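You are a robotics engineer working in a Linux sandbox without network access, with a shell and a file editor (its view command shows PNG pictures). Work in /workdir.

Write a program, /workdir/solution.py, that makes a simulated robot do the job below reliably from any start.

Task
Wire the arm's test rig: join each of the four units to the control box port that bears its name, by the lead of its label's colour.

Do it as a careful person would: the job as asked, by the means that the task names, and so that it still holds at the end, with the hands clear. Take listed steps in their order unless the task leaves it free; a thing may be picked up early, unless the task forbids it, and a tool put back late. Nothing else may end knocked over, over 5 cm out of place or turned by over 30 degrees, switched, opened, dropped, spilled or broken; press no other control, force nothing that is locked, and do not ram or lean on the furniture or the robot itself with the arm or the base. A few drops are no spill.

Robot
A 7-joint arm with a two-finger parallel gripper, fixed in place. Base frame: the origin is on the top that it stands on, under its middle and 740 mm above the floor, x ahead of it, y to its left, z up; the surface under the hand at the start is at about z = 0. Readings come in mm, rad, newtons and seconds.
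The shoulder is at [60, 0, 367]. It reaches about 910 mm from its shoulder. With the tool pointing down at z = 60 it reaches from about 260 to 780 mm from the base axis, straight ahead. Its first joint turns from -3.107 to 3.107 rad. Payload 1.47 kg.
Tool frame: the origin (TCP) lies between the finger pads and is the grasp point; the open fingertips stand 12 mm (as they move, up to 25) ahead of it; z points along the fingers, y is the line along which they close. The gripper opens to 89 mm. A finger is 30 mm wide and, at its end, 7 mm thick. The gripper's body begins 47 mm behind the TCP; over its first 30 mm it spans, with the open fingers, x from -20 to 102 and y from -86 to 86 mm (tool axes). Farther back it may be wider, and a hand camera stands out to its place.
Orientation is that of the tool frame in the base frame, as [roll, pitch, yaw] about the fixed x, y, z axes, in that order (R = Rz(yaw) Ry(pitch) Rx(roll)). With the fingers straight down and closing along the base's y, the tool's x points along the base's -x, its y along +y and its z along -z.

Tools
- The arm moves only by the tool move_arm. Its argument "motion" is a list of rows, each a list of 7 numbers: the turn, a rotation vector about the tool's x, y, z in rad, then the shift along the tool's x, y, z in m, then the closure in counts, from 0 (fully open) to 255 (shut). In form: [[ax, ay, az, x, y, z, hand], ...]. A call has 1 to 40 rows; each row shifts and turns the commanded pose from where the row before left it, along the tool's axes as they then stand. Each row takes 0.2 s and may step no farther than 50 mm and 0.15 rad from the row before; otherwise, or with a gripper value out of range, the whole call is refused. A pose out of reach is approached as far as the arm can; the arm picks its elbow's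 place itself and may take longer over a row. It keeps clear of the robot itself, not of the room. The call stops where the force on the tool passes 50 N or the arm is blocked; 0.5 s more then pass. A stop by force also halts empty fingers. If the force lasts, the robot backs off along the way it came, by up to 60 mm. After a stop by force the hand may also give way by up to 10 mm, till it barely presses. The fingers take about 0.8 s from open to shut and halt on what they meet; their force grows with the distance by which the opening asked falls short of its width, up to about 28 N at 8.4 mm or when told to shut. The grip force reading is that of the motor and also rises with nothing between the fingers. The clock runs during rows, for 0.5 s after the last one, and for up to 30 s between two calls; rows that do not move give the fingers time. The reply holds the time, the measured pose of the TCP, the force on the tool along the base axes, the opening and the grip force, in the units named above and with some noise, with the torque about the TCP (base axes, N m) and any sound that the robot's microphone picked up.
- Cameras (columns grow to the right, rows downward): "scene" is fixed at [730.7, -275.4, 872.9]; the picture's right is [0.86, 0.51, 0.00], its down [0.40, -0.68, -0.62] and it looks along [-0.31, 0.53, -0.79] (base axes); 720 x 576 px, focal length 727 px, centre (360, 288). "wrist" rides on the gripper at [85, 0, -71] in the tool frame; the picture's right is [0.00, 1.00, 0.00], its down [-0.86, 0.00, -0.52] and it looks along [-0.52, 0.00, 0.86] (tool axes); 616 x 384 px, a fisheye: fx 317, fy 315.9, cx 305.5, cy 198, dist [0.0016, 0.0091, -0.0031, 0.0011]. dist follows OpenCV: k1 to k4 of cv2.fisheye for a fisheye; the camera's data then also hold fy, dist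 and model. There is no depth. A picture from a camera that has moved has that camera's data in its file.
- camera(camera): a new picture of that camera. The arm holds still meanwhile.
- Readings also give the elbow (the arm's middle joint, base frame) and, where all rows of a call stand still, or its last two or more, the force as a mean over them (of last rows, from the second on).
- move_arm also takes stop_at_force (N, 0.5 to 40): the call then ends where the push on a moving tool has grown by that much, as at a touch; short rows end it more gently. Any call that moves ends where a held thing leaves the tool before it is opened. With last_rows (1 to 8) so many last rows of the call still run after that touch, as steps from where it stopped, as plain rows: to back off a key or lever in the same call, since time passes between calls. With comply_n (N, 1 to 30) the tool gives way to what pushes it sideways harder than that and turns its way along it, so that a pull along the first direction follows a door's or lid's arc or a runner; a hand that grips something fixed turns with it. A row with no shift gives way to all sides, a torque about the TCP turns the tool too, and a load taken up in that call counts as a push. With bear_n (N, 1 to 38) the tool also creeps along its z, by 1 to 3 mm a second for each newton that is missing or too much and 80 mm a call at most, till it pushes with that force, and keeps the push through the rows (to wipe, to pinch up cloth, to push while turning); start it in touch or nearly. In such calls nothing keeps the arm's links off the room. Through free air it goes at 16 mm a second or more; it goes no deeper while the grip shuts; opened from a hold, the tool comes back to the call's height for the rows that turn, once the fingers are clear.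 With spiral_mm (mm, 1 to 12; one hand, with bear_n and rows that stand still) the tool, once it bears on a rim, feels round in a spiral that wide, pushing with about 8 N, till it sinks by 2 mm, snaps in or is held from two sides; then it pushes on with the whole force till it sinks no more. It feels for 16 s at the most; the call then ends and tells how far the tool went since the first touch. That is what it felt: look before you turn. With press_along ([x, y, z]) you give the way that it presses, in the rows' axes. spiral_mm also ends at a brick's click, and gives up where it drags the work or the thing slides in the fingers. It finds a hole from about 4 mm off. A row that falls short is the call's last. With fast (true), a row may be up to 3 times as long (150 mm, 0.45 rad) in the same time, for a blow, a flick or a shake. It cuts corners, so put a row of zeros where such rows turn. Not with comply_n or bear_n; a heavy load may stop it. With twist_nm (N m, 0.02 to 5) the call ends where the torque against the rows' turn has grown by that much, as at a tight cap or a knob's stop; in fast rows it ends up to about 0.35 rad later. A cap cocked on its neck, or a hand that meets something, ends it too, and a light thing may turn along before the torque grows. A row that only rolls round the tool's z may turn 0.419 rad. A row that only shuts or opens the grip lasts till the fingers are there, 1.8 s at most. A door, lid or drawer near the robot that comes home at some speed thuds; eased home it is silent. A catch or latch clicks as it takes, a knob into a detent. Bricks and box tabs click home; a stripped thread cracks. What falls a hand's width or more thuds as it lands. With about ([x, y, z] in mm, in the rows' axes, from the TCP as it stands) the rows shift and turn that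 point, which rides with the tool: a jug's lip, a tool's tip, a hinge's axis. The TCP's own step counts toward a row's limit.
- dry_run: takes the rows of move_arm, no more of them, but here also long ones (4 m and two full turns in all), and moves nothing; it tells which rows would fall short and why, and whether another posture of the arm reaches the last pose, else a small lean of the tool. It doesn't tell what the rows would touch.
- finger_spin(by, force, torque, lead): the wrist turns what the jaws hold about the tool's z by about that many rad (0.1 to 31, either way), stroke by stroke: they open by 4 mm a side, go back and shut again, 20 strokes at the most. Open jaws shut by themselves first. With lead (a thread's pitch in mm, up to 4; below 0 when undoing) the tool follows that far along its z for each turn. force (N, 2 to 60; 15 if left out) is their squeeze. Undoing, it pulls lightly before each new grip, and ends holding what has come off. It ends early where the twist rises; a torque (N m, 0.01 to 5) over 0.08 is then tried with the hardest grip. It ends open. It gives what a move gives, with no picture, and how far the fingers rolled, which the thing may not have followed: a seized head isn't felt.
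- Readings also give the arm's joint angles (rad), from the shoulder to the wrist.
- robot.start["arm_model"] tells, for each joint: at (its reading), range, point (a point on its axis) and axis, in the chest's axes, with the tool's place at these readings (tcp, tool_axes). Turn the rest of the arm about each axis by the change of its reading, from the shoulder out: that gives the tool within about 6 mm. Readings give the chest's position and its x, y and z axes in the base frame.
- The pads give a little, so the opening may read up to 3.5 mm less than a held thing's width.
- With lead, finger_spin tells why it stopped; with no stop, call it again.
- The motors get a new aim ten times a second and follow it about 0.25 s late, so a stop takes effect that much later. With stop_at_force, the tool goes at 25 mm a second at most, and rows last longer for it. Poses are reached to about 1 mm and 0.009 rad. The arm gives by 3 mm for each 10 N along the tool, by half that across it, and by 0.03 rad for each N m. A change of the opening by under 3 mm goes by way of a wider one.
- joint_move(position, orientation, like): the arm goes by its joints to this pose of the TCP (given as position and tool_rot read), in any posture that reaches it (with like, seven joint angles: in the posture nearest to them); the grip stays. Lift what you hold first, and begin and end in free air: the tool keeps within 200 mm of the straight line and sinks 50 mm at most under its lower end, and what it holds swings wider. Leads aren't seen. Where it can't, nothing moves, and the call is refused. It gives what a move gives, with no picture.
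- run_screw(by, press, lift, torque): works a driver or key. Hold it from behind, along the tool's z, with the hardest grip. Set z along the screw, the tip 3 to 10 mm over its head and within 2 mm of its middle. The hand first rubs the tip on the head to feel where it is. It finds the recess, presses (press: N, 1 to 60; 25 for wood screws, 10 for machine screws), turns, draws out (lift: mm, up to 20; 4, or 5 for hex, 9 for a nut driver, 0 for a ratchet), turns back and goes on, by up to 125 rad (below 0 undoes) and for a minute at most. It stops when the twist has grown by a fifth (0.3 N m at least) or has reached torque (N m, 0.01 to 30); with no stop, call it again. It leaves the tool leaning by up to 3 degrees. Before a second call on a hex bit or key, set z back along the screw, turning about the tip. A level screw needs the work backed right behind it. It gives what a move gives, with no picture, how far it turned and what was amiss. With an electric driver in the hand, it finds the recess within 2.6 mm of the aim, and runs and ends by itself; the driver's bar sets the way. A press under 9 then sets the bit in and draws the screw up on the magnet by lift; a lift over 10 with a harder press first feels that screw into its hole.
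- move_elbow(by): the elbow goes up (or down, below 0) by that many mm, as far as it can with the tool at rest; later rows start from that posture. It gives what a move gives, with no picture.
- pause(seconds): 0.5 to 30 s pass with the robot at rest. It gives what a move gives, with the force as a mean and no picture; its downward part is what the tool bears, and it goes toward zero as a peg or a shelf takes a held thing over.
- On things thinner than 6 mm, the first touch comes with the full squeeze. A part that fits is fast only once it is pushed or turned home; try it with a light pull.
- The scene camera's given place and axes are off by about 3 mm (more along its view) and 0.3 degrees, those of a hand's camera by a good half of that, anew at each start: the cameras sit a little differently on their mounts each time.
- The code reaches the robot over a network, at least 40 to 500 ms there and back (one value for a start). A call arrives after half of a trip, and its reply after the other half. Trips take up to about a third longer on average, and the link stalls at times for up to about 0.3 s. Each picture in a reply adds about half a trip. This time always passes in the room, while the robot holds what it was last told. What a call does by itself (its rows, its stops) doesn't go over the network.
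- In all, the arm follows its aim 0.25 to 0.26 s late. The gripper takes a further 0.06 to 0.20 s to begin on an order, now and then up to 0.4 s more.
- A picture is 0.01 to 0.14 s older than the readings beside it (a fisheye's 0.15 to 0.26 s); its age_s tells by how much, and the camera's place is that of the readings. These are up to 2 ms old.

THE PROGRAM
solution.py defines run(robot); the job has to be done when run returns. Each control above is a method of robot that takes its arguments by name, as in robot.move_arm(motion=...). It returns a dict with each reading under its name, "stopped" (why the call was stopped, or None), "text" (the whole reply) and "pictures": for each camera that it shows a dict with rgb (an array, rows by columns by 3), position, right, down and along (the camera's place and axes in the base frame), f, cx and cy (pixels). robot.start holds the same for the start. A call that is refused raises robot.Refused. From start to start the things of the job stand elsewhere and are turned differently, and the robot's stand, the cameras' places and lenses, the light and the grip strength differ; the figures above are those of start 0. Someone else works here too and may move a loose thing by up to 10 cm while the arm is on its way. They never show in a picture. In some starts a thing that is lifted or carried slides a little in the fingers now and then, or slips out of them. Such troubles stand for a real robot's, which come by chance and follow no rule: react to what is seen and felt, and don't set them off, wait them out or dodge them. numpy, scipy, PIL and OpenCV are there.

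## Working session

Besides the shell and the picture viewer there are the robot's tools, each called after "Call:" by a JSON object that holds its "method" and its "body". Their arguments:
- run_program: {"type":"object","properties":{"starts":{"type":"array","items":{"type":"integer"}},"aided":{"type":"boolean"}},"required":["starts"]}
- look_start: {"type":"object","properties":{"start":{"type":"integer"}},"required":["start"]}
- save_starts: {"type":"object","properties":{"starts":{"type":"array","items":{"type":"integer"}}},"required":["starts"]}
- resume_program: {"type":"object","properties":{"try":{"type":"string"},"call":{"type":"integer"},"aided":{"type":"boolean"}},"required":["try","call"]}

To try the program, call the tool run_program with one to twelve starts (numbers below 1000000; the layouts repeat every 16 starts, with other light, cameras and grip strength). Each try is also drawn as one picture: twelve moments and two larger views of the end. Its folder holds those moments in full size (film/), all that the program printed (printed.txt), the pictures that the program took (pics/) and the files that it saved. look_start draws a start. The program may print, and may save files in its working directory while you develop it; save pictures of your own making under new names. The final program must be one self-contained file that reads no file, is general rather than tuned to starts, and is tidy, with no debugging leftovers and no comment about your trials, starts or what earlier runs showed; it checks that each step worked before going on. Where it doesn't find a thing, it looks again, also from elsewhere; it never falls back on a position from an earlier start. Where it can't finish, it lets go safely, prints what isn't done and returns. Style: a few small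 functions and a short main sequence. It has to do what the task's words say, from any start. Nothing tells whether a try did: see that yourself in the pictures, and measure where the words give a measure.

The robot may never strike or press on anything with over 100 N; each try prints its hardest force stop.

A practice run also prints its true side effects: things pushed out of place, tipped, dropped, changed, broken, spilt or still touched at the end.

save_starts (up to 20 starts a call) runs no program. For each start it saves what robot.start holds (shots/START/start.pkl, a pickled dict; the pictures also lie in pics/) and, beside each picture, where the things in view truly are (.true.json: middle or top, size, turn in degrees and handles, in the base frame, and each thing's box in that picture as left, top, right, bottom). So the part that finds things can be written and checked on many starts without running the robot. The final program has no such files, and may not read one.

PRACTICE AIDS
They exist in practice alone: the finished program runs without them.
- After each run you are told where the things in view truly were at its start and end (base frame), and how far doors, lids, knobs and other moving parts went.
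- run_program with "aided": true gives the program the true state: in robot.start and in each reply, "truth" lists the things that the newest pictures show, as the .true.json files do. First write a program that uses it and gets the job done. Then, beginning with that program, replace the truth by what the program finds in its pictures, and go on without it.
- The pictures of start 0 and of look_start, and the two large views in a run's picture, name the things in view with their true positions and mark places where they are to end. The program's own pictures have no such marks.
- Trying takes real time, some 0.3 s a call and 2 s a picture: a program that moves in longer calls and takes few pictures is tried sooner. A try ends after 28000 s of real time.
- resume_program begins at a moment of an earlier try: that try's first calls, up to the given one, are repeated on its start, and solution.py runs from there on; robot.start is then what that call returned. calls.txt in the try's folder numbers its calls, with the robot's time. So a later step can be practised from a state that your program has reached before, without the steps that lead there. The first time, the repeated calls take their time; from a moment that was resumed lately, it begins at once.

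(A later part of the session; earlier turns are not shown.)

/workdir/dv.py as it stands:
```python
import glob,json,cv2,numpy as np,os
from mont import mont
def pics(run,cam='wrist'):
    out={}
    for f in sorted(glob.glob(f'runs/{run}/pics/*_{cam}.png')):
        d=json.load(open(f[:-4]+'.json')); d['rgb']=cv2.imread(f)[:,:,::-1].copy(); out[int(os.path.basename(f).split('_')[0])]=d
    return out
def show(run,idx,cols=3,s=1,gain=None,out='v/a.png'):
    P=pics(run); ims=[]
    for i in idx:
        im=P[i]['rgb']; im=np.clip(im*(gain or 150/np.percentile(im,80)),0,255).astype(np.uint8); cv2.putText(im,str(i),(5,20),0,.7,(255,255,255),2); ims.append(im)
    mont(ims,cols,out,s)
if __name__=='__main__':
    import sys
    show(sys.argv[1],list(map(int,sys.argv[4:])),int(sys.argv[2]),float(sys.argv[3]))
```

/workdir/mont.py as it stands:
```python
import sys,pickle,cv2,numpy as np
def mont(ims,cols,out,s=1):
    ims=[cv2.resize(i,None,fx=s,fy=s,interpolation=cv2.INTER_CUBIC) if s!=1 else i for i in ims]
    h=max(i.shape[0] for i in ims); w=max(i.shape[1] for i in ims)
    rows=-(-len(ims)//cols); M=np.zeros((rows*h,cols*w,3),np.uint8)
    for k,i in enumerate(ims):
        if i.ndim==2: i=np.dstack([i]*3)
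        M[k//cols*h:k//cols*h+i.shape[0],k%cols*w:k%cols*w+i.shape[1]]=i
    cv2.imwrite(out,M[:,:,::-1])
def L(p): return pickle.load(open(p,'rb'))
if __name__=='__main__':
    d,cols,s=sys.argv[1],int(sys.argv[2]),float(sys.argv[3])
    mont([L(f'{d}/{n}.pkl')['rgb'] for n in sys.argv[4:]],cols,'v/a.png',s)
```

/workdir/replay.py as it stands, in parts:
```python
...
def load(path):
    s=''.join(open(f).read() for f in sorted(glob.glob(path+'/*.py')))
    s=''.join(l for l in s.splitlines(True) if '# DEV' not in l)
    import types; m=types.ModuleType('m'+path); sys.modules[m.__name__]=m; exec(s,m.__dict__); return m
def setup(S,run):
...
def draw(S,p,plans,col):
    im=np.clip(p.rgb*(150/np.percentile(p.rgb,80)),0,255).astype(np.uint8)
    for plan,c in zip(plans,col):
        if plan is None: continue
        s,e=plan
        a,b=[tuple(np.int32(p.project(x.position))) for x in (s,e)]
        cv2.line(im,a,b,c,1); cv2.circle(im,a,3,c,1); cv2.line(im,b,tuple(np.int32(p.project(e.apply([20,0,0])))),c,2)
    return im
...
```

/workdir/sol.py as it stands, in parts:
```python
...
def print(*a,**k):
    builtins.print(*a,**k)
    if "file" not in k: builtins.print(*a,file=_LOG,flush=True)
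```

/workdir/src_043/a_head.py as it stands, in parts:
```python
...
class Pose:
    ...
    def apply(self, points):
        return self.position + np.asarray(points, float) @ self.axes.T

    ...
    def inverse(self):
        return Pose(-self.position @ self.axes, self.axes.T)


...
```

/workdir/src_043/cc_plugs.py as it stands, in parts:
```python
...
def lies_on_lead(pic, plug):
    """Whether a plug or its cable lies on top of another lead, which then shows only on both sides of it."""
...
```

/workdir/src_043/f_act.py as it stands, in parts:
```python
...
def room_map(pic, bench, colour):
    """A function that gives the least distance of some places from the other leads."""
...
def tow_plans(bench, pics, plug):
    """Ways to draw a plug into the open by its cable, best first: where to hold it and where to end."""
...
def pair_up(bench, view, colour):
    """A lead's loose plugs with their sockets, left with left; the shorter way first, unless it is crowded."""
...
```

View /workdir/v/a.png

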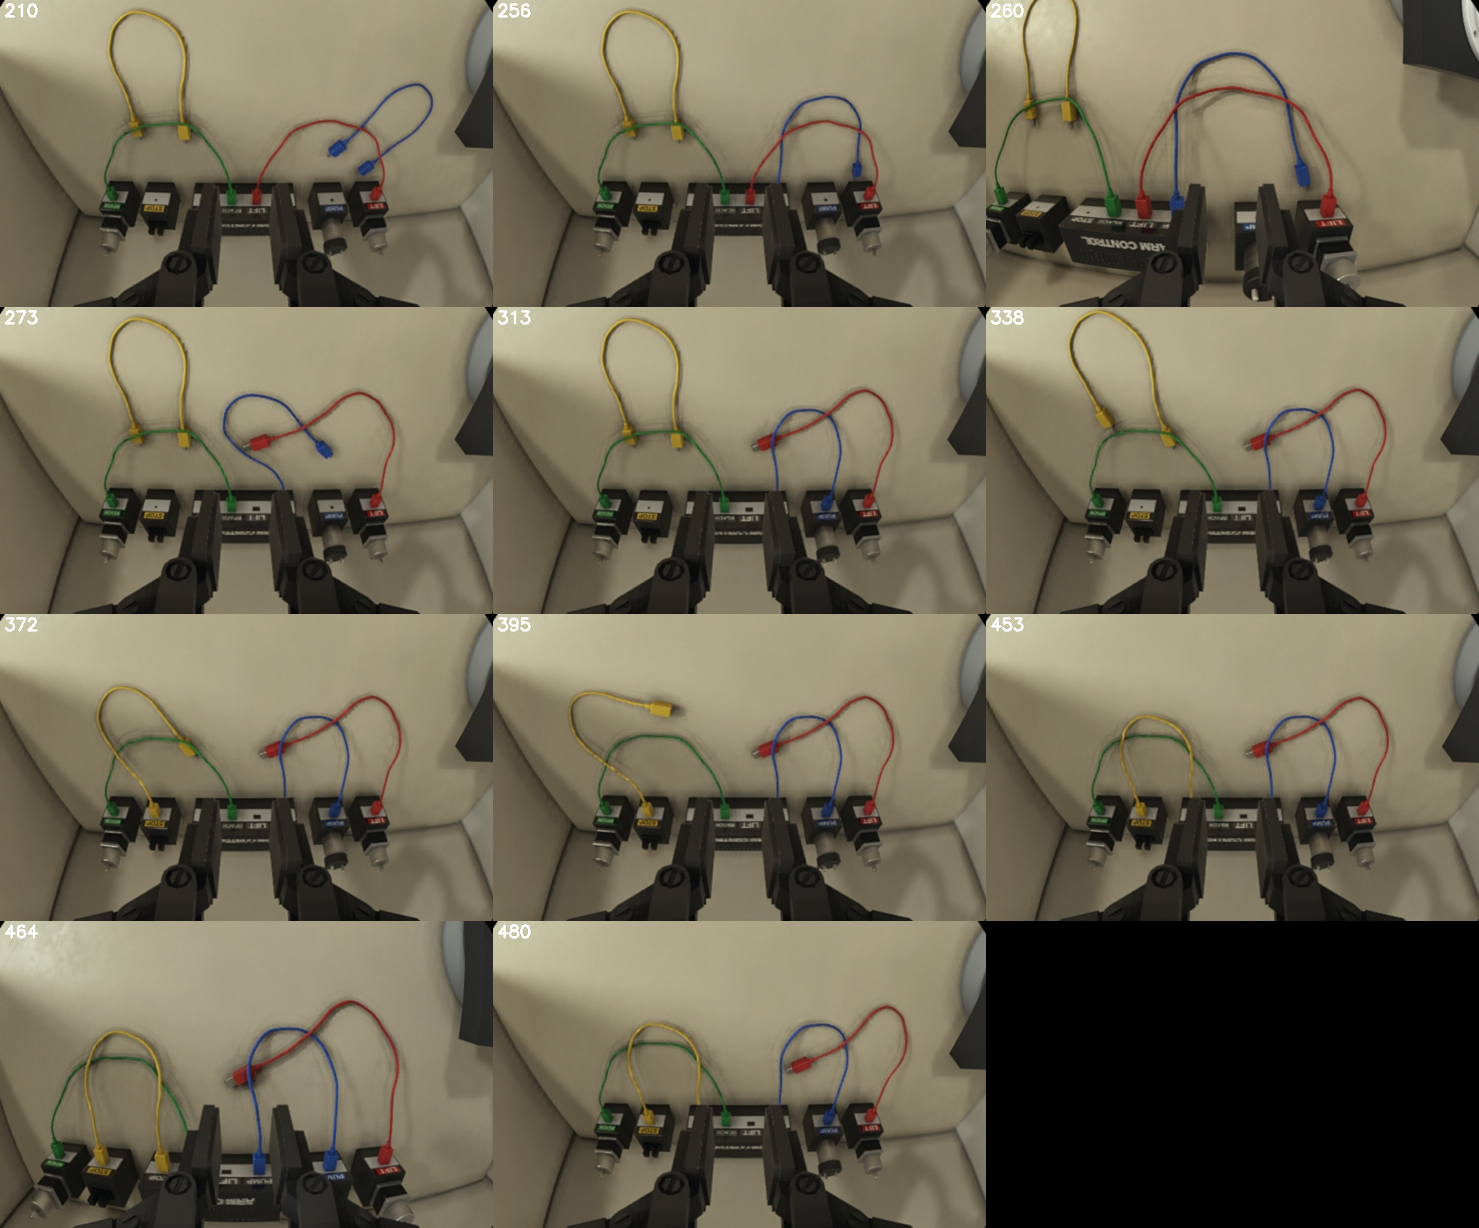

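```bash
cd /workdir && ls runs/043_start910009/pics | grep png | tr '\n' ' '; echo; sed -n 225,262p runs/043_start910009/calls.txt; ls runs/043_start910009/film; ls; cat build.py; ls src
```

```text
000_scene.png 000_wrist.png 003_wrist.png 008_wrist.png 012_wrist.png 015_wrist.png 019_wrist.png 022_wrist.png 026_wrist.png 030_wrist.png 033_wrist.png 037_wrist.png 040_wrist.png 044_wrist.png 047_wrist.png 053_wrist.png 058_wrist.png 062_wrist.png 078_wrist.png 082_wrist.png 093_wrist.png 099_wrist.png 104_wrist.png 107_wrist.png 118_wrist.png 122_wrist.png 131_wrist.png 137_wrist.png 141_wrist.png 145_wrist.png 156_wrist.png 160_wrist.png 166_wrist.png 172_wrist.png 176_wrist.png 180_wrist.png 191_wrist.png 195_wrist.png 205_wrist.png 210_wrist.png 215_wrist.png 218_wrist.png 228_wrist.png 231_wrist.png 238_wrist.png 242_wrist.png 245_wrist.png 249_wrist.png 252_wrist.png 256_wrist.png 260_wrist.png 273_wrist.png 277_wrist.png 280_wrist.png 293_wrist.png 297_wrist.png 308_wrist.png 313_wrist.png 318_wrist.png 321_wrist.png 324_wrist.png 338_wrist.png 342_wrist.png 345_wrist.png 356_wrist.png 359_wrist.png 367_wrist.png 372_wrist.png 376_wrist.png 379_wrist.png 383_wrist.png 395_wrist.png 400_wrist.png 403_wrist.png 413_wrist.png 417_wrist.png 424_wrist.png 428_wrist.png 431_wrist.png 434_wrist.png 437_wrist.png 448_wrist.png 453_wrist.png 457_wrist.png 460_wrist.png 464_wrist.png 480_wrist.png 485_wrist.png 488_wrist.png 498_wrist.png 501_wrist.png 508_wrist.png 512_wrist.png 515_wrist.png 518_wrist.png 521_wrist.png 
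225 341.0 s dry_run
226 343.5 s move_arm
227 345.8 s move_arm
228 347.9 s move_arm
229 349.1 s move_arm
230 356.3 s move_arm
231 357.4 s move_arm
232 358.4 s move_arm
233 361.7 s move_arm
234 362.5 s joint_move
235 363.6 s pause
236 363.6 s camera
237 365.2 s dry_run
238 368.1 s move_arm
239 369.1 s pause
240 369.2 s camera
241 372.2 s move_arm
242 373.3 s pause
243 373.4 s camera
244 377.2 s move_arm
245 378.2 s move_arm
246 379.1 s move_arm
247 380.3 s move_arm
248 381.3 s move_arm
249 382.3 s move_arm
250 383.2 s move_arm
251 384.2 s move_arm
252 386.3 s move_arm
253 387.4 s move_arm
254 388.5 s pause
255 388.6 s camera
256 396.9 s move_arm
257 398.0 s pause
258 398.0 s camera
259 399.2 s move_arm
260 400.2 s move_arm
261 401.2 s move_arm
262 402.2 s move_arm
00_0s.png
01_25s.png
02_68s.png
03_91s.png
04_131s.png
05_172s.png
06_243s.png
07_303s.png
08_421s.png
09_522s.png
10_681s.png
11_743s.png
base.py
build.py
crop.py
dv.py
e1.py
e2.py
e3.py
e4.py
ed.py
endv.py
fills.py
final_033.py
final_036.py
final_043.py
lg.sh
lib0.py
log.txt
ls.sh
mont.py
pics
replay.py
runs
shots
sol.py
solution.py
src
src_014
src_018
src_024
src_026
src_029
src_031
src_032
src_036
src_043
start0
t1.py
t10.py
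t11.py
t12.py
t13.py
t14.py
t2.py
t3.py
t4.py
t5.py
t6.py
t7.py
t8.py
t9.py
tows.py
towv.py
v
x1.py
x2.py
x3.py
x4.py
x5.py
x6.py
x7.py
x8.py
import sys,glob
parts=[open(f).read() for f in sorted(glob.glob('src/*.py'))]
s=''.join(parts)
if sys.argv[1]=='final':
    s=''.join(l for l in s.splitlines(True) if '# DEV' not in l).rstrip()+'\n'
else:
    s+='\nimport pickle\nnp.set_printoptions(suppress=True,linewidth=200,precision=2,legacy="1.25")\n_LOG=open("log.txt","w")\ndef log(*a): print(*a,file=_LOG,flush=True)\nimport builtins\ndef print(*a,**k):\n    builtins.print(*a,**k)\n    if "file" not in k: builtins.print(*a,file=_LOG,flush=True)\n'
    open('sol.py','w').write(s)
    if sys.argv[1]!='dev': s+=open(sys.argv[1]).read()
open('solution.py','w').write(s)
a_head.py
b_pic.py
c_rig.py
cc_plugs.py
d_arm.py
dd_bench.py
e_survey.py
f_act.py
```

```bash
cd /workdir && python3 - <<'EOF'
from dv import pics
from mont import mont
import numpy as np, cv2
P=pics('043_start910009')
ims=[]
for i,box in ((210,(60,260,300,560)),(256,(60,260,280,540)),(260,(40,290,180,480)),(273,(60,260,260,520))):
    im=P[i]['rgb']; im=np.clip(im*(150/np.percentile(im,80)),0,255).astype(np.uint8)
    im=np.ascontiguousarray(im[box[0]:box[1],box[2]:box[3]]); cv2.putText(im,str(i),(5,20),0,.6,(255,255,255),2); ims.append(im)
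mont(ims,2,'v/a.png',2.4)
EOF
```

```text
(no output)
```

View /workdir/v/a.png

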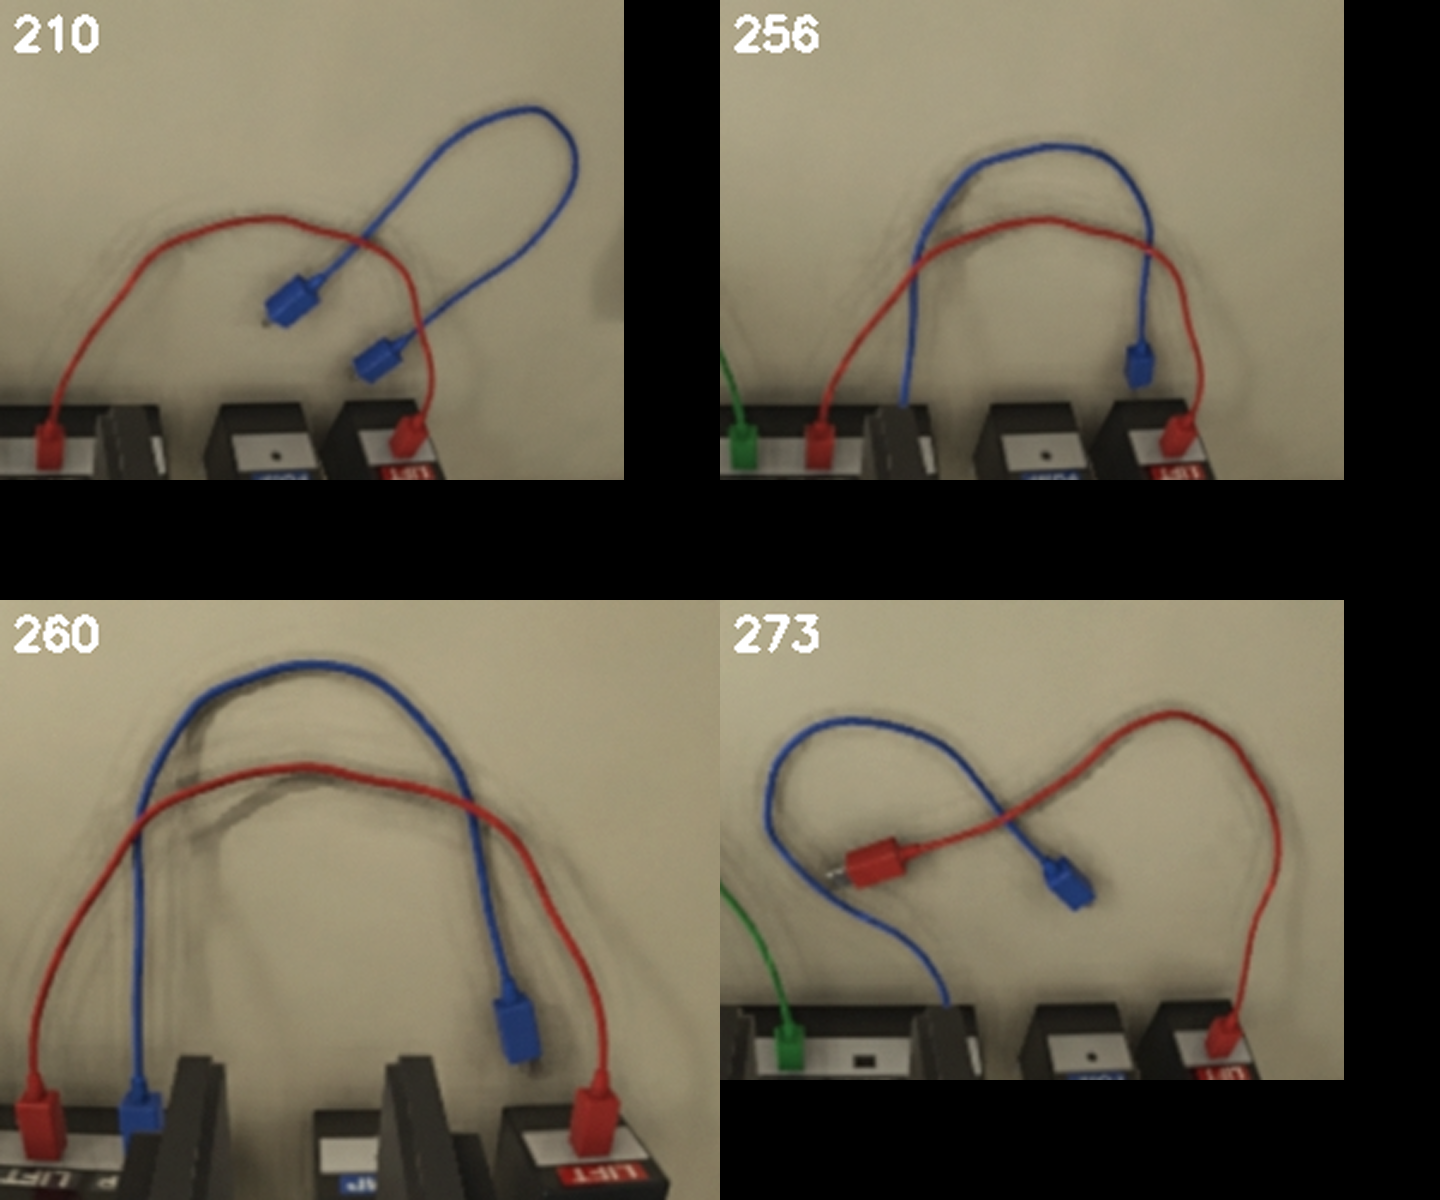

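```bash
cd /workdir && cat replay.py; echo ------; cat x8.py; echo ------; cat x7.py; echo -----; cat t14.py; echo ----; cat tows.py; cat lg.sh ls.sh; sed -n 214,236p runs/043_start910009/calls.txt; grep -n "def tow" -A34 src/f_act.py | sed -n 20,70p
```

```text
import sys,importlib.util,numpy as np,cv2,json,glob,os
from dv import pics
from tows import tows
from mont import mont
def load(path):
    s=''.join(open(f).read() for f in sorted(glob.glob(path+'/*.py')))
    s=''.join(l for l in s.splitlines(True) if '# DEV' not in l)
    import types; m=types.ModuleType('m'+path); sys.modules[m.__name__]=m; exec(s,m.__dict__); return m
def setup(S,run):
    P=pics(run); ks=sorted(k for k in P if k>0)
    row=S.find_row(S.Picture(P[ks[0]])); use=ks[1:6]
    try: row,sockets,err=S.place_sockets([S.Picture(P[k]) for k in use],row)
    except S.Failed:
        use=ks[1:6]+ks[7:12]; row,sockets,err=S.place_sockets([S.Picture(P[k]) for k in use],row)
    def pic(k):
        p=S.Picture(P[k]); p.pose=p.given.then(err); return p
    for s,c in zip(sockets,"green yellow yellow green red blue blue red".split()): s.colour=c
    return P,ks,pic,S.Bench(row,sockets)
CASES=[('033_start800009',259,'blue','10011101'),('033_start800009',322,'yellow','10011110'),
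('032_start800002',283,'blue','10011101'),('032_start800002',340,'yellow','10011111'),('032_start800002',391,'yellow','10111111'),('032_start800002',429,'yellow','10111111'),
('032_start800003',251,'blue','10011101'),('032_start800003',278,'blue','10011101'),('033_start800008',326,'yellow','10111111'),('033_start800008',350,'yellow','10111111'),
('033_start800012',210,'blue','10011001'),('032_start800000',194,'blue','10011001')]
def cases(S):
    last=None
    for run,a,c,f in CASES:
        if run!=last: P,ks,pic,bench=setup(S,run); last=run
        view=pic(max(k for k in ks if k<a and P[k]['position'][2]>290))
        for s,x in zip(bench.sockets,f): s.filled=x=='1'
        job=S.pair_up(bench,view,c)[0]
        yield run,a,bench,view,pic(a),job[0]
def draw(S,p,plans,col):
    im=np.clip(p.rgb*(150/np.percentile(p.rgb,80)),0,255).astype(np.uint8)
    for plan,c in zip(plans,col):
        if plan is None: continue
        s,e=plan
        a,b=[tuple(np.int32(p.project(x.position))) for x in (s,e)]
        cv2.line(im,a,b,c,1); cv2.circle(im,a,3,c,1); cv2.line(im,b,tuple(np.int32(p.project(e.apply([20,0,0])))),c,2)
    return im
if __name__=='__main__':
    import pickle
    A,B=load('src_032'),load('src')
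    if not os.path.exists('v/cases.pkl'):
        import copy
        pickle.dump([copy.deepcopy(c) for c in cases(A)],open('v/cases.pkl','wb'))
    ims=[]
    for run,k,bench,view,p,plug in pickle.load(open('v/cases.pkl','rb')):
        np.random.seed(1); pa=A.tow_plans(bench,[view,p],plug)
        np.random.seed(1); pb=B.tow_plans(bench,[view,p],plug)
        print(run,k,plug.colour,len(pa),len(pb))
        im=draw(A,p,[pa and pa[0] or None,pb and pb[0] or None],[(0,0,0),(255,0,255)])
        im=np.ascontiguousarray(im[0:250,140:480]); cv2.putText(im,f"{run[9:]}:{k}",(5,240),0,.6,(255,255,255),2)
        ims.append(im)
    mont(ims,4,'v/b.png',1)
------

def run(robot):
    arm = Arm(robot); arm.closure = 183
    row = flat_pose(*[[452.0947291763461, 333.75430225916426, 0.0], 1.5705644499341442])
    bench = Bench(row, [Socket(Pose(np.array(p), row.axes), False) for p in [[706.967675755557, 333.6190121321781, 45.0], [616.9625474224138, 333.68856079342095, 45.0], [517.9447438565635, 333.75097358449045, 45.0], [473.91539689529014, 333.8679516459547, 45.0], [429.963941806326, 333.8660750352567, 45.0], [385.9654179364424, 333.7407127036065, 45.0], [287.09070104586084, 333.7296906647407, 45.0], [197.2217775791482, 333.7716097707341, 45.0]]])
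    bench.sockets[4].filled = True
    def st(t): print(t, arm.pose.position, np.round(arm.reply["joint angles"], 2), arm.reply["elbow"], "wrist r", np.linalg.norm(wrist_of(arm.pose)).round(), arm.reply.get("stopped") and arm.reply["stopped"][:70])
    def dry(t, *path):
        print(t, robot.dry_run(motion=arm._rows(path, 40)[:40])["text"][:260])
    rng = np.random.default_rng(3)
    socket, hold = bench.sockets[7], HOLDS[0]
    for n in range(24):
        rise(arm, bench)
        plug = flat_pose([352 + rng.normal(0, 4), 269 + rng.normal(0, 4), 7.5], np.radians(57 + rng.normal(0, 3)))
        for height in (125, 50):
            travel(arm, bench, eased(plug.then(hold).shifted(height * UP)))
        arm.move(plug.then(hold).shifted(22 * UP), step=5.0, rest=1)
        travel(arm, bench, tool_at(socket, hold, TIP + 8), 92, 0, step=20.0)
        arm.move(tool_at(socket, hold, 2), step=2.0, rest=1)
        back = max(30, 25 + bench.row.inverse().then(arm.pose).then(MOUNT).position[0])
        ok = arm.move(arm.pose.shifted(30 * UP - 4 * bench.inward), arm.pose.shifted(50 * UP - back * bench.inward), rest=2)
        q = np.round(arm.reply["joint angles"], 2)
        view = VIEWPOINTS[n % 3]
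        if arm.move(*bench.route(arm.pose, overview(row, *view), 110)):
            print(n, "free", ok, q[[0, 2]]); continue
        st("BLOCKED")
        arm.move(Pose(overview(row, *view).position, arm.pose.axes)); st("  straight")
        if arm.pose.position[2] > 200: continue
        try:
            rise(arm, bench, view)
        except Failed as f: print(f)
        st("  risen")
------

FORCE_SEARCH = True
def run(robot):
    arm = Arm(robot)
    scene = Picture(robot.start["pictures"]["scene"])
    middle = leads_middle(scene)
    out = []
    for turn in np.arange(1.3, 7, 1.05):
        try:
            arm.unfold(Pose(middle + 250 * UP, hand_axes(heading_of(middle) + turn, 0.2)))
        except robot.Refused as e:
            out.append("refused")
        stopped = arm.reply["stopped"]
        row = find_row(arm.look())
        out.append((stopped, row and (*np.round(row.position[:2]).tolist(), round(np.degrees(heading_of(row.axes[:, 0]))))))
    print(out)
    row, sockets = survey(arm)
    print(row.position.round(), [s.colour[0] for s in sockets])
-----
from replay import *
import pickle
S=load('src')
R=[]
for run,a,c,fail,d,pose,(pp,h),i in pickle.load(open('v/tows.pkl','rb')):
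    p=S.Picture(d); p.pose=S.Pose(*pose); plug=S.Plug(c,S.flat_pose(pp,h))
    cab=max((S.trace_cable(p,e) for e in (plug,plug.turned())),key=len)[:i+1]
    poses=[plug.pose.shifted(plug.pose.axes[:,0]*x) for x in (8,0,-8,-16,-24)]+cab
    pts=np.concatenate([q.apply(S.grid(np.arange(8),np.arange(-12,13),[0])[:,:,0]) for q in poses])
    o=p.sample(p.others(c),pts).max(0)
    mid=o[12]; side=min(o[:10].max(),o[15:].max())
    R.append((round(mid,2),round(side,2),run[4:].replace('start',''),a,fail))
    u=np.int32(p.project(plug.pose.apply([-25,0,0])))
    im=np.clip(p.rgb*(150/np.percentile(p.rgb,80)),0,255).astype(np.uint8); im=np.pad(im,((60,60),(60,60),(0,0)))[u[1]+10:u[1]+110,u[0]+10:u[0]+110]
    im=cv2.resize(im,(150,150)); cv2.putText(im,f"{mid:.2f} {side:.2f}"+(' F' if fail else ''),(2,14),0,.5,(255,255,255),1)
    R[-1]+=(im,)
R.sort(key=lambda r:(r[1]<0.3,r[0]))
mont([r[-1] for r in R],10,'v/a.png',1)
print([r[:5] for r in R if r[1]>=0.3 and r[0]<0.45])
----
import sys,glob,json,os,numpy as np
def tows(run):
    D={}
    for f in sorted(glob.glob(f'runs/{run}/pics/*_wrist.json')):
        D[int(os.path.basename(f).split('_')[0])]=json.load(open(f))
    ks=sorted(D); out=[]
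    for i,k in enumerate(ks[:-1]):
        d=D[k]
        if d['position'][2]>290 and abs(d['along'][2]+np.cos(0.5437-0.2))<0.01: out.append((k,ks[i+1]))
    return out
if __name__=='__main__':
    for r in sys.argv[1:]: print(r,tows(r))
#!/bin/bash
grep -v "      fit\|      look\|   stopped stopped in row [0-9]*: the force on the tool changed\|dry every\|   down\|crowding 0 0\|   aim\|^holes\|^tints\|^unfolded" runs/$1/printed.txt | cut -c1-${2:-190}
#!/bin/bash
grep -v "      fit\|      start\|      look\|   stopped stopped in row [0-9]*: the force on the tool changed\|dry every\|   down\|crowding 0 \|   aim\|^holes\|^tints\|^unfolded\|   hold 0\|pushed 17 -\?[01]\.[0-9] snap\|seat [a-z]* -\?[012]\.[05] 0\.[6-9]\|seat [a-z]* [-0-9.]* -0\.\|held 0\.[6-9][0-9]* \[[^]]*\] -\?[01]\.[0-9]\|shut 1[56]\.[0-9] \|probe 1[23]\.\|^fit" $(find runs/$1 -name log.txt | head -1) | cut -c1-${2:-190}
214 320.8 s camera
215 324.1 s move_arm
216 325.2 s pause
217 325.2 s camera
218 328.9 s move_arm
219 329.8 s joint_move
220 330.8 s pause
221 330.9 s camera
222 338.8 s move_arm
223 339.9 s pause
224 339.9 s camera
225 341.0 s dry_run
226 343.5 s move_arm
227 345.8 s move_arm
228 347.9 s move_arm
229 349.1 s move_arm
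230 356.3 s move_arm
231 357.4 s move_arm
232 358.4 s move_arm
233 361.7 s move_arm
234 362.5 s joint_move
235 363.6 s pause
236 363.6 s camera
235-    log("   plans", len(cable), len(plans))  # DEV
236-    return [plan[1:] for plan in sorted(plans, key=lambda plan: -plan[0])]
237-
238-
239:def tow(arm, bench, view, plug):
240-    """Draw a plug that is covered, hemmed in or out of reach into the open by its cable."""
241-    inward, left, _ = bench.row.inverse().apply(plug.pose.position)
242-    target = bench.row.apply([min(inward + 10, -60), np.clip(left, -200, 130), 0])
243-    travel(arm, bench, arm.viewing(target, bench.heading, -0.2, 330))
244-    pic, refused = arm.look(), []
245-    lift = UP * (60 if lies_on_lead(pic, plug) else 8)      # dragged over a lead, the plug would hook it
246-    for start, end in tow_plans(bench, [view, pic], plug)[:600]:
247-        for hold in hold_with(0.1, False), hold_with(-0.1, True):
248-            grasp, drop = (pose.at_least(BODY[2] / 2).then(hold) for pose in (start, end))
249-            path = [grasp.shifted(lift), drop.shifted(lift), drop.shifted(2 * UP)]
250-            if refused.count(id(start)) > 2 or abs(twist(drop) - twist(grasp)) > 2 \
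251-                    or min(twist(grasp), twist(drop)) < 0.3 or not bench.is_clear(grasp, *path):
252-                continue
253-            if not can_grasp(arm, bench, grasp, *path):
254-                refused.append(id(start))
255-                continue
256-            log("   tow", plug.colour, start.position, round(np.degrees(heading_of(start.axes[:, 0]))), end.position, round(np.degrees(heading_of(end.axes[:, 0]))))  # DEV
257-            bench.pinched.append(start.position)
258-            travel(arm, bench, grasp.shifted(50 * UP))
259-            if not pinch(arm, grasp, 0.5, 9) or not arm.move(*path, step=10.0, stop_at_force=7):
260-                raise Failed(f"the {plug.colour} cable could not be drawn")
261-            let_go(arm)
262-            return
263-    raise Failed(f"no way was found to draw the {plug.colour} plug into the open")
264-
265-
266-def put_down(arm, bench, view, colour, hold):
267-    """Lay the held plug on a free part of the table."""
268-    room, here = room_map(view, bench, colour), arm.pose.position
269-    spots = [flat_pose(place, bench.heading) for place in table_map(bench.row)[::6, ::6].reshape(-1, 3)
270-             if np.linalg.norm(place - here) < 200]
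271-    spot = max(spots, key=lambda s: (within_slack(bench, colour, s),
272-                                     resting_merit(bench, room, s) - 0.06 * np.linalg.norm(s.position - here)))
273-    travel(arm, bench, spot.then(hold).shifted(22 * UP), 90, step=20.0, stop_at_force=12)
```

```bash
cd /workdir && cat > t15.py <<'EOF'
from replay import *
S=load('src')
run='043_start910009'
P,ks,pic,bench=setup(S,run)
for s,x in zip(bench.sockets,'10011101'): s.filled=x=='1'
view,p=pic(256),pic(260)
plug=S.pair_up(bench,view,'blue')[0][0]
print('plug',bench.row.inverse().apply(plug.pose.position), 'lies on lead',S.lies_on_lead(p,plug))
ims=[]
for seed in range(6):
    np.random.seed(seed); plans=S.tow_plans(bench,[view,p],plug)
    room=S.room_map(p,bench,'blue')
    s,e=plans[0]
    print(seed,len(plans),bench.row.inverse().apply(s.position).round(),bench.row.inverse().apply(e.position).round(),'passage',room(np.linspace(s.position,e.position,50)))
    im=draw(S,p,plans[:1],[(255,0,255)]); ims.append(np.ascontiguousarray(im[20:290,150:480]))
mont(ims,3,'v/a.png',1.5)
EOF
python3 t15.py
```

```text
plug [-42.09057588 227.33746751   7.5       ] lies on lead False
0 349 [-86. 207.   4.] [-137.  121.    4.] passage 16.0
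1 349 [-86. 207.   4.] [-137.  121.    4.] passage 16.0
2 349 [-71. 211.   4.] [-127.   99.    4.] passage 20.396078054371138
3 349 [-86. 207.   4.] [-137.  121.    4.] passage 16.0
4 349 [-71. 211.   4.] [-127.   99.    4.] passage 20.396078054371138
5 349 [-86. 207.   4.] [-137.  121.    4.] passage 16.0
```

View /workdir/v/a.png

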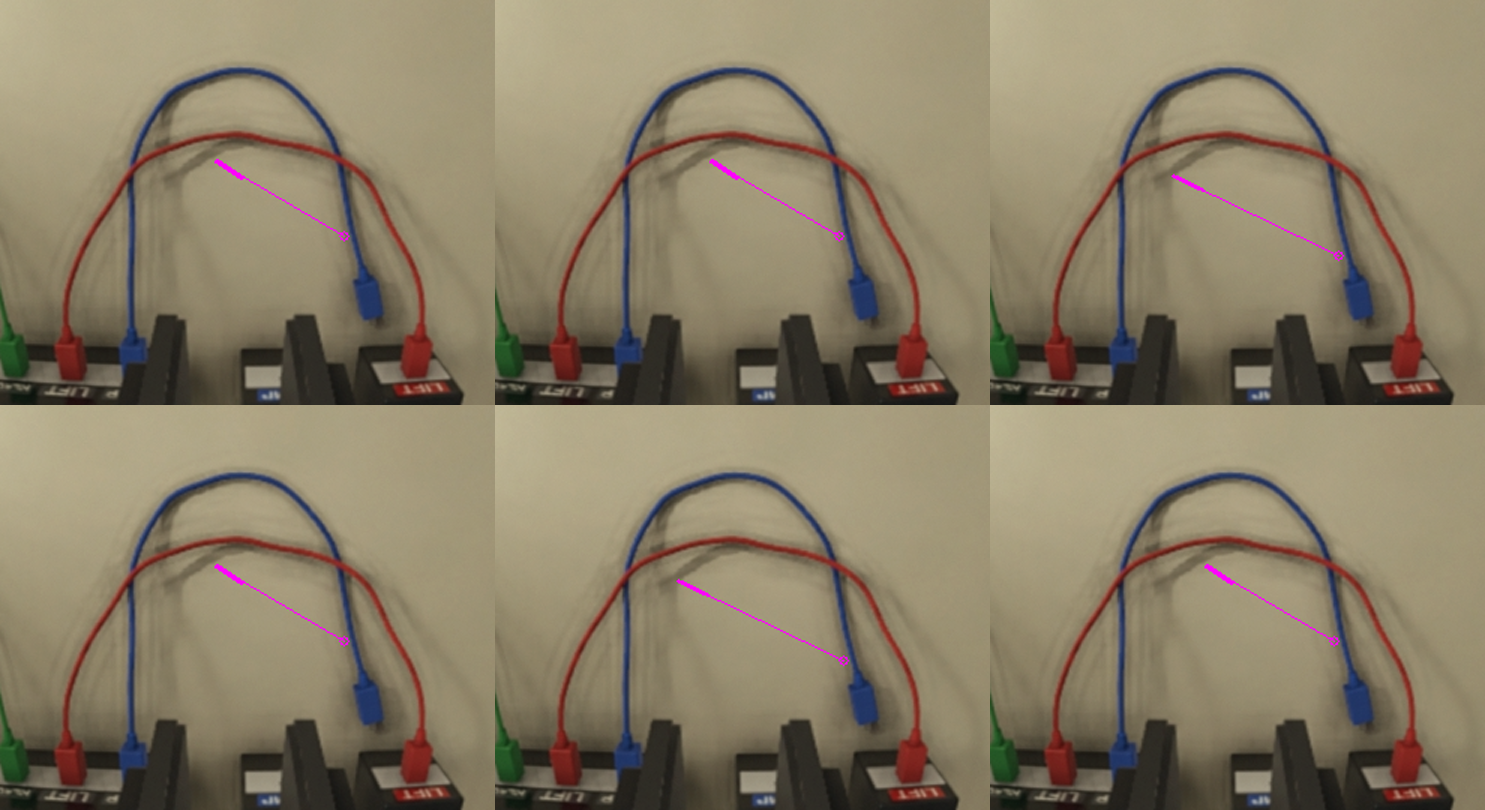

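```bash
cd /workdir && cat > solution.py <<'EOF'
def run(robot):
    s = robot.start
    print(s["text"][:900])
    robot.camera(camera="wrist")
    robot.camera(camera="scene")
EOF
```

```text
(no output)
```

Call:
{"method": "resume_program", "body": {"try": "043_start910009", "call": 229}}

```text
start 910009: the program ran to its end; ended at 348 s after 2 calls; force stops 0; side effects: rig blue lead a is still touched; rig blue lead is still touched; picture: runs/045_start910009/film.png
truly, at the start (base frame, mm): red lead middle [168.0, -388.0, 3.0]; red plug middle [282.0, -348.0, 8.0], turned -93.0 degrees; red plug middle [278.0, -438.0, 8.0], turned -93.0 degrees; blue lead middle [170.0, -194.0, 3.0]; blue plug middle [287.0, -219.0, 8.0], turned -124.0 degrees; blue plug middle [236.0, -293.0, 8.0], turned -124.0 degrees; yellow lead middle [78.0, -576.0, 3.0]; yellow plug middle [192.0, -619.0, 8.0], turned -89.0 degrees; yellow plug middle [190.0, -529.0, 8.0], turned -89.0 degrees; green lead middle [143.0, -541.0, 4.0]; green plug middle [260.0, -569.0, 8.0], turned -82.0 degrees; green plug middle [247.0, -480.0, 8.0], turned -82.0 degrees
truly, at the end (base frame, mm): red lead middle [225.0, -312.0, 24.0]; red plug middle [322.0, -428.0, 45.0], turned -90.0 degrees; blue lead middle [202.0, -322.0, 12.0]; blue plug middle [296.0, -231.0, 8.0], turned -74.0 degrees; blue plug middle [321.0, -384.0, 45.0], turned -90.0 degrees; yellow lead middle [84.0, -577.0, 3.0]; yellow plug middle [192.0, -619.0, 8.0], turned -89.0 degrees; yellow plug middle [202.0, -542.0, 8.0], turned -92.0 degrees; green lead middle [224.0, -585.0, 27.0]; green plug middle [322.0, -705.0, 45.0], turned -90.0 degrees; green plug middle [322.0, -472.0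, 45.0], turned -90.0 degrees
time: 347.6
position: [257.3, -240.3, 26.5]
tool_rot: [3.141, 0.107, -2.922]
force: [0.0, -0.1, 0.5]
mean force: [-0.16, 0.29, 0.31]
torque: [0.03, -0.01, -0.03]
grip_width: 6.7
gripper_force: 26.9
joint angles: [-1.213, 0.421, 0.288, 2.78, 0.202, -0.089, 1.77]
elbow: [130.8, -151.4, 611.9]
joints allow a turn about the tool's z of: [2.094, -6.109]
chest position: [-0.0, 0.2, 367.0]
chest axes: [[1.0, 0.0, 0.0], [0.0, 1.0, 0.0], [0.0, 0.0, 1.0]]
```

Call:
{"method": "resume_program", "body": {"try": "043_start910009", "call": 230}}

```text
start 910009: the program ran to its end; ended at 355 s after 2 calls; force stops 0; side effects: rig blue lead a is still touched; rig red lead is still touched; rig blue lead is still touched; picture: runs/046_start910009/film.png
truly, at the start (base frame, mm): red lead middle [168.0, -388.0, 3.0]; red plug middle [282.0, -348.0, 8.0], turned -93.0 degrees; red plug middle [278.0, -438.0, 8.0], turned -93.0 degrees; blue lead middle [170.0, -194.0, 3.0]; blue plug middle [287.0, -219.0, 8.0], turned -124.0 degrees; blue plug middle [236.0, -293.0, 8.0], turned -124.0 degrees; yellow lead middle [78.0, -576.0, 3.0]; yellow plug middle [192.0, -619.0, 8.0], turned -89.0 degrees; yellow plug middle [190.0, -529.0, 8.0], turned -89.0 degrees; green lead middle [143.0, -541.0, 4.0]; green plug middle [260.0, -569.0, 8.0], turned -82.0 degrees; green plug middle [247.0, -480.0, 8.0], turned -82.0 degrees
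truly, at the end (base frame, mm): red lead middle [225.0, -313.0, 22.0]; red plug middle [322.0, -428.0, 45.0], turned -90.0 degrees; blue lead middle [200.0, -425.0, 13.0]; blue plug middle [222.0, -321.0, 10.0], turned -25.0 degrees; blue plug middle [321.0, -384.0, 45.0], turned -90.0 degrees; yellow lead middle [84.0, -577.0, 3.0]; yellow plug middle [192.0, -619.0, 8.0], turned -89.0 degrees; yellow plug middle [202.0, -542.0, 8.0], turned -92.0 degrees; green lead middle [224.0, -585.0, 27.0]; green plug middle [322.0, -705.0, 45.0], turned -90.0 degrees; green plug middle [322.0, -472.0, 45.0], turned -90.0 degrees
time: 354.8
position: [204.8, -356.4, 29.0]
tool_rot: [3.14, 0.1, -2.051]
force: [0.1, -0.1, 0.4]
torque: [-0.03, 0.06, 0.02]
grip_width: 6.6
gripper_force: 27.0
joint angles: [-1.51, 0.506, 0.246, 2.457, -0.192, 0.271, 0.948]
elbow: [81.9, -182.8, 598.9]
joints allow a turn about the tool's z of: [3.142, -4.712]
chest position: [-0.0, 0.2, 367.0]
chest axes: [[1.0, 0.0, 0.0], [0.0, 1.0, 0.0], [0.0, 0.0, 1.0]]
```

```bash
cd /workdir && python3 build.py final && cmp solution.py final_043.py && ls runs | tail -3
```

```text
044_start910007
045_start910009
046_start910009
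```

```bash
cd /workdir && ls runs/045_start910009/pics runs/046_start910009/pics && python3 - <<'EOF'
import glob,cv2,numpy as np
from mont import mont
ims=[]
for r in ('045','046'):
    for cam in ('wrist','scene'):
        f=sorted(glob.glob(f'runs/{r}_start910009/pics/*_{cam}.png'))[-1]
        im=cv2.imread(f)[:,:,::-1]; ims.append(np.clip(im*(150/np.percentile(im,80)),0,255).astype(np.uint8))
mont(ims,2,'v/a.png',1)
EOF
```

```text
runs/045_start910009/pics:
267_wrist.json
267_wrist.png
268_scene.json
268_scene.png

runs/046_start910009/pics:
269_wrist.json
269_wrist.png
270_scene.json
270_scene.png
```

View /workdir/v/a.png

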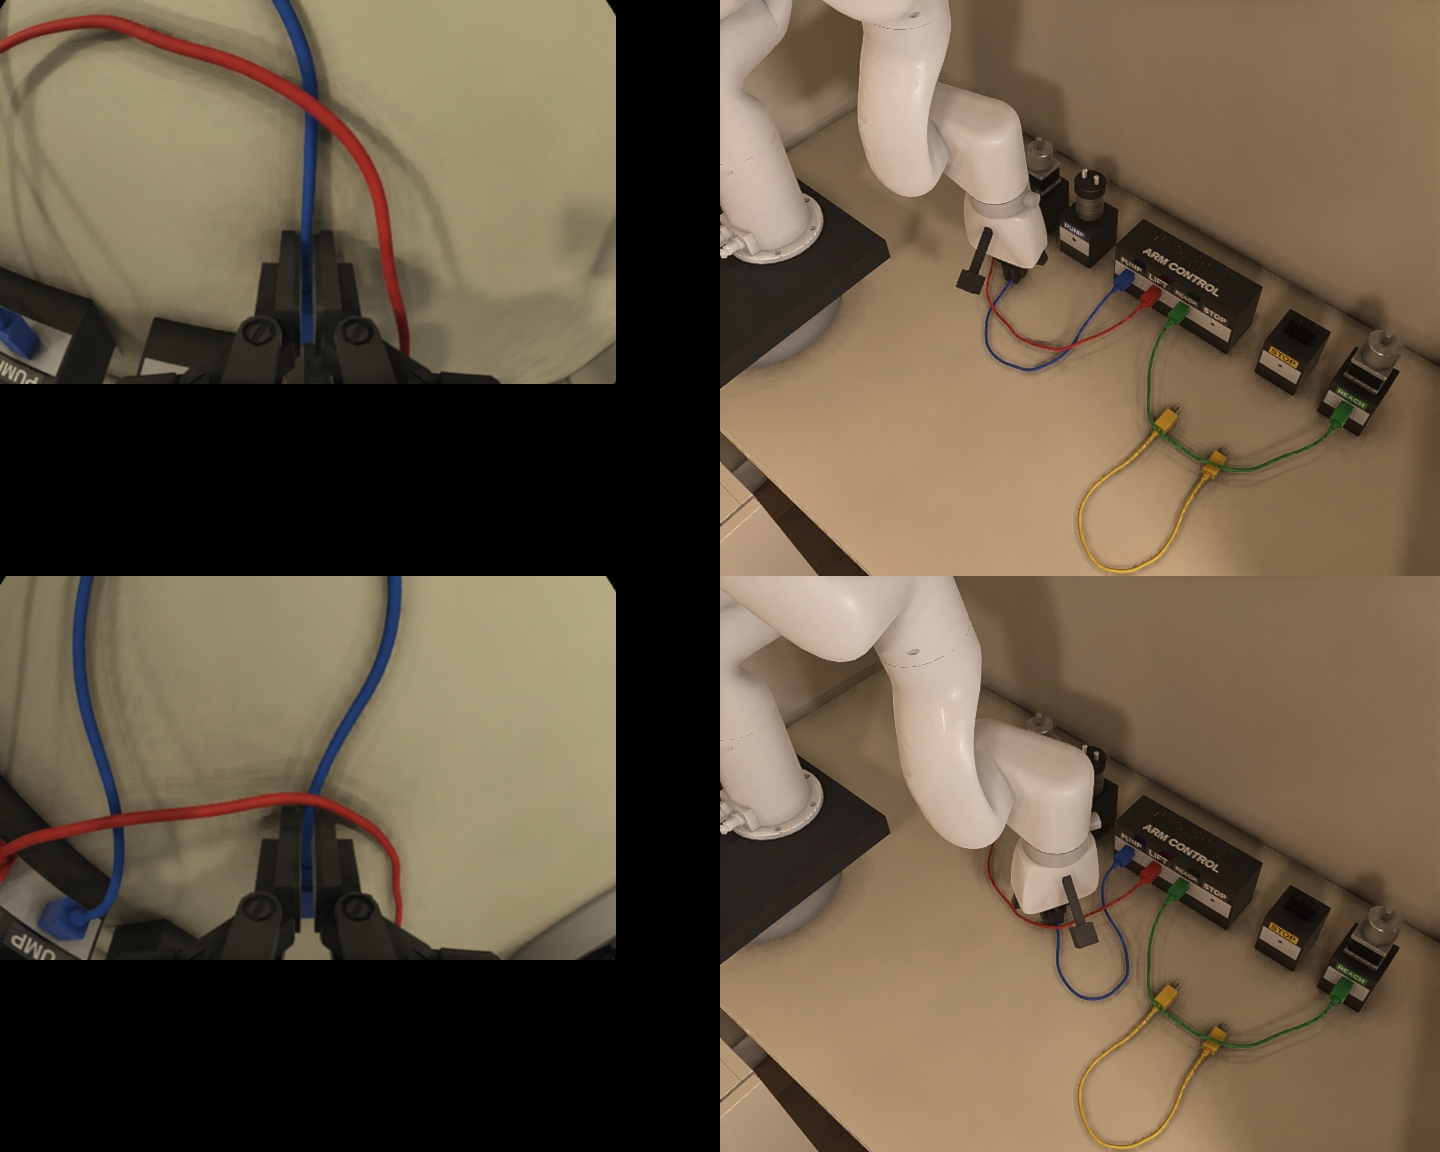

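```bash
cd /workdir && cat > solution.py <<'EOF'
def run(robot):
    s = robot.start
    print(s["text"][:300])
    robot.camera(camera="wrist")
    robot.camera(camera="scene")
EOF
```

```text
(no output)
```

Call:
{"method": "resume_program", "body": {"try": "043_start910009", "call": 231}}

```text
start 910009: the program ran to its end; ended at 356 s after 2 calls; force stops 0; side effects: rig red lead is still touched; picture: runs/047_start910009/film.png
truly, at the start (base frame, mm): red lead middle [168.0, -388.0, 3.0]; red plug middle [282.0, -348.0, 8.0], turned -93.0 degrees; red plug middle [278.0, -438.0, 8.0], turned -93.0 degrees; blue lead middle [170.0, -194.0, 3.0]; blue plug middle [287.0, -219.0, 8.0], turned -124.0 degrees; blue plug middle [236.0, -293.0, 8.0], turned -124.0 degrees; yellow lead middle [78.0, -576.0, 3.0]; yellow plug middle [192.0, -619.0, 8.0], turned -89.0 degrees; yellow plug middle [190.0, -529.0, 8.0], turned -89.0 degrees; green lead middle [143.0, -541.0, 4.0]; green plug middle [260.0, -569.0, 8.0], turned -82.0 degrees; green plug middle [247.0, -480.0, 8.0], turned -82.0 degrees
truly, at the end (base frame, mm): red lead middle [224.0, -314.0, 23.0]; red plug middle [322.0, -428.0, 45.0], turned -90.0 degrees; blue lead middle [197.0, -422.0, 12.0]; blue plug middle [223.0, -321.0, 8.0], turned -38.0 degrees; blue plug middle [321.0, -384.0, 45.0], turned -90.0 degrees; yellow lead middle [84.0, -577.0, 3.0]; yellow plug middle [192.0, -619.0, 8.0], turned -89.0 degrees; yellow plug middle [202.0, -542.0, 8.0], turned -92.0 degrees; green lead middle [224.0, -585.0, 27.0]; green plug middle [322.0, -705.0, 45.0], turned -90.0 degrees; green plug middle [322.0, -472.0, 45.0], turned -90.0 degrees
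time: 356.0
position: [204.7, -356.6, 28.7]
tool_rot: [3.14, 0.1, -2.051]
force: [0.7, -0.4, 0.6]
mean force: [0.37, 0.12, 0.27]
torque: [0.02, -0.01, -0.02]
grip_width: 25.1
gripper_force: 0.0
joint angles: [-1.51, 0.508, 0.246, 2.456, -0.192, 0.269, 0.948]
elbow: [82.8, -187.4, 595.9]
joints allow
```

Call:
{"method": "resume_program", "body": {"try": "043_start910009", "call": 232}}

```text
start 910009: the program ran to its end; ended at 357 s after 2 calls; force stops 0; side effects: rig red lead is still touched; picture: runs/048_start910009/film.png
truly, at the start (base frame, mm): red lead middle [168.0, -388.0, 3.0]; red plug middle [282.0, -348.0, 8.0], turned -93.0 degrees; red plug middle [278.0, -438.0, 8.0], turned -93.0 degrees; blue lead middle [170.0, -194.0, 3.0]; blue plug middle [287.0, -219.0, 8.0], turned -124.0 degrees; blue plug middle [236.0, -293.0, 8.0], turned -124.0 degrees; yellow lead middle [78.0, -576.0, 3.0]; yellow plug middle [192.0, -619.0, 8.0], turned -89.0 degrees; yellow plug middle [190.0, -529.0, 8.0], turned -89.0 degrees; green lead middle [143.0, -541.0, 4.0]; green plug middle [260.0, -569.0, 8.0], turned -82.0 degrees; green plug middle [247.0, -480.0, 8.0], turned -82.0 degrees
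truly, at the end (base frame, mm): red lead middle [221.0, -314.0, 45.0]; red plug middle [322.0, -195.0, 45.0], turned -89.0 degrees; red plug middle [322.0, -428.0, 45.0], turned -90.0 degrees; blue lead middle [194.0, -420.0, 14.0]; blue plug middle [223.0, -321.0, 8.0], turned -41.0 degrees; blue plug middle [321.0, -384.0, 45.0], turned -90.0 degrees; yellow lead middle [84.0, -577.0, 3.0]; yellow plug middle [192.0, -619.0, 8.0], turned -89.0 degrees; yellow plug middle [202.0, -542.0, 8.0], turned -92.0 degrees; green lead middle [224.0, -585.0, 27.0]; green plug middle [322.0, -705.0, 45.0], turned -90.0 degrees; green plug middle [322.0, -472.0, 45.0], turned -90.0 degrees
time: 356.9
position: [203.6, -356.0, 74.6]
tool_rot: [3.14, 0.1, -2.051]
force: [0.2, 0.0, 0.3]
torque: [-0.03, 0.05, 0.02]
grip_width: 25.0
gripper_force: 0.0
joint angles: [-1.609, 0.354, 0.358, 2.494, -0.14, 0.389, 0.915]
elbow: [70.9, -145.8, 624.9]
joints allow a turn about the tool's z of: [2
```

```bash
cd /workdir && python3 build.py final && cmp solution.py final_043.py && python3 - <<'EOF'
import glob,cv2,numpy as np
from mont import mont
ims=[]
for r in ('047','048'):
    for cam in ('wrist','scene'):
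        f=sorted(glob.glob(f'runs/{r}_start910009/pics/*_{cam}.png'))[-1]
        im=cv2.imread(f)[:,:,::-1]; ims.append(np.clip(im*(150/np.percentile(im,80)),0,255).astype(np.uint8))
mont(ims,2,'v/a.png',1)
EOF
```

```text
(no output)
```

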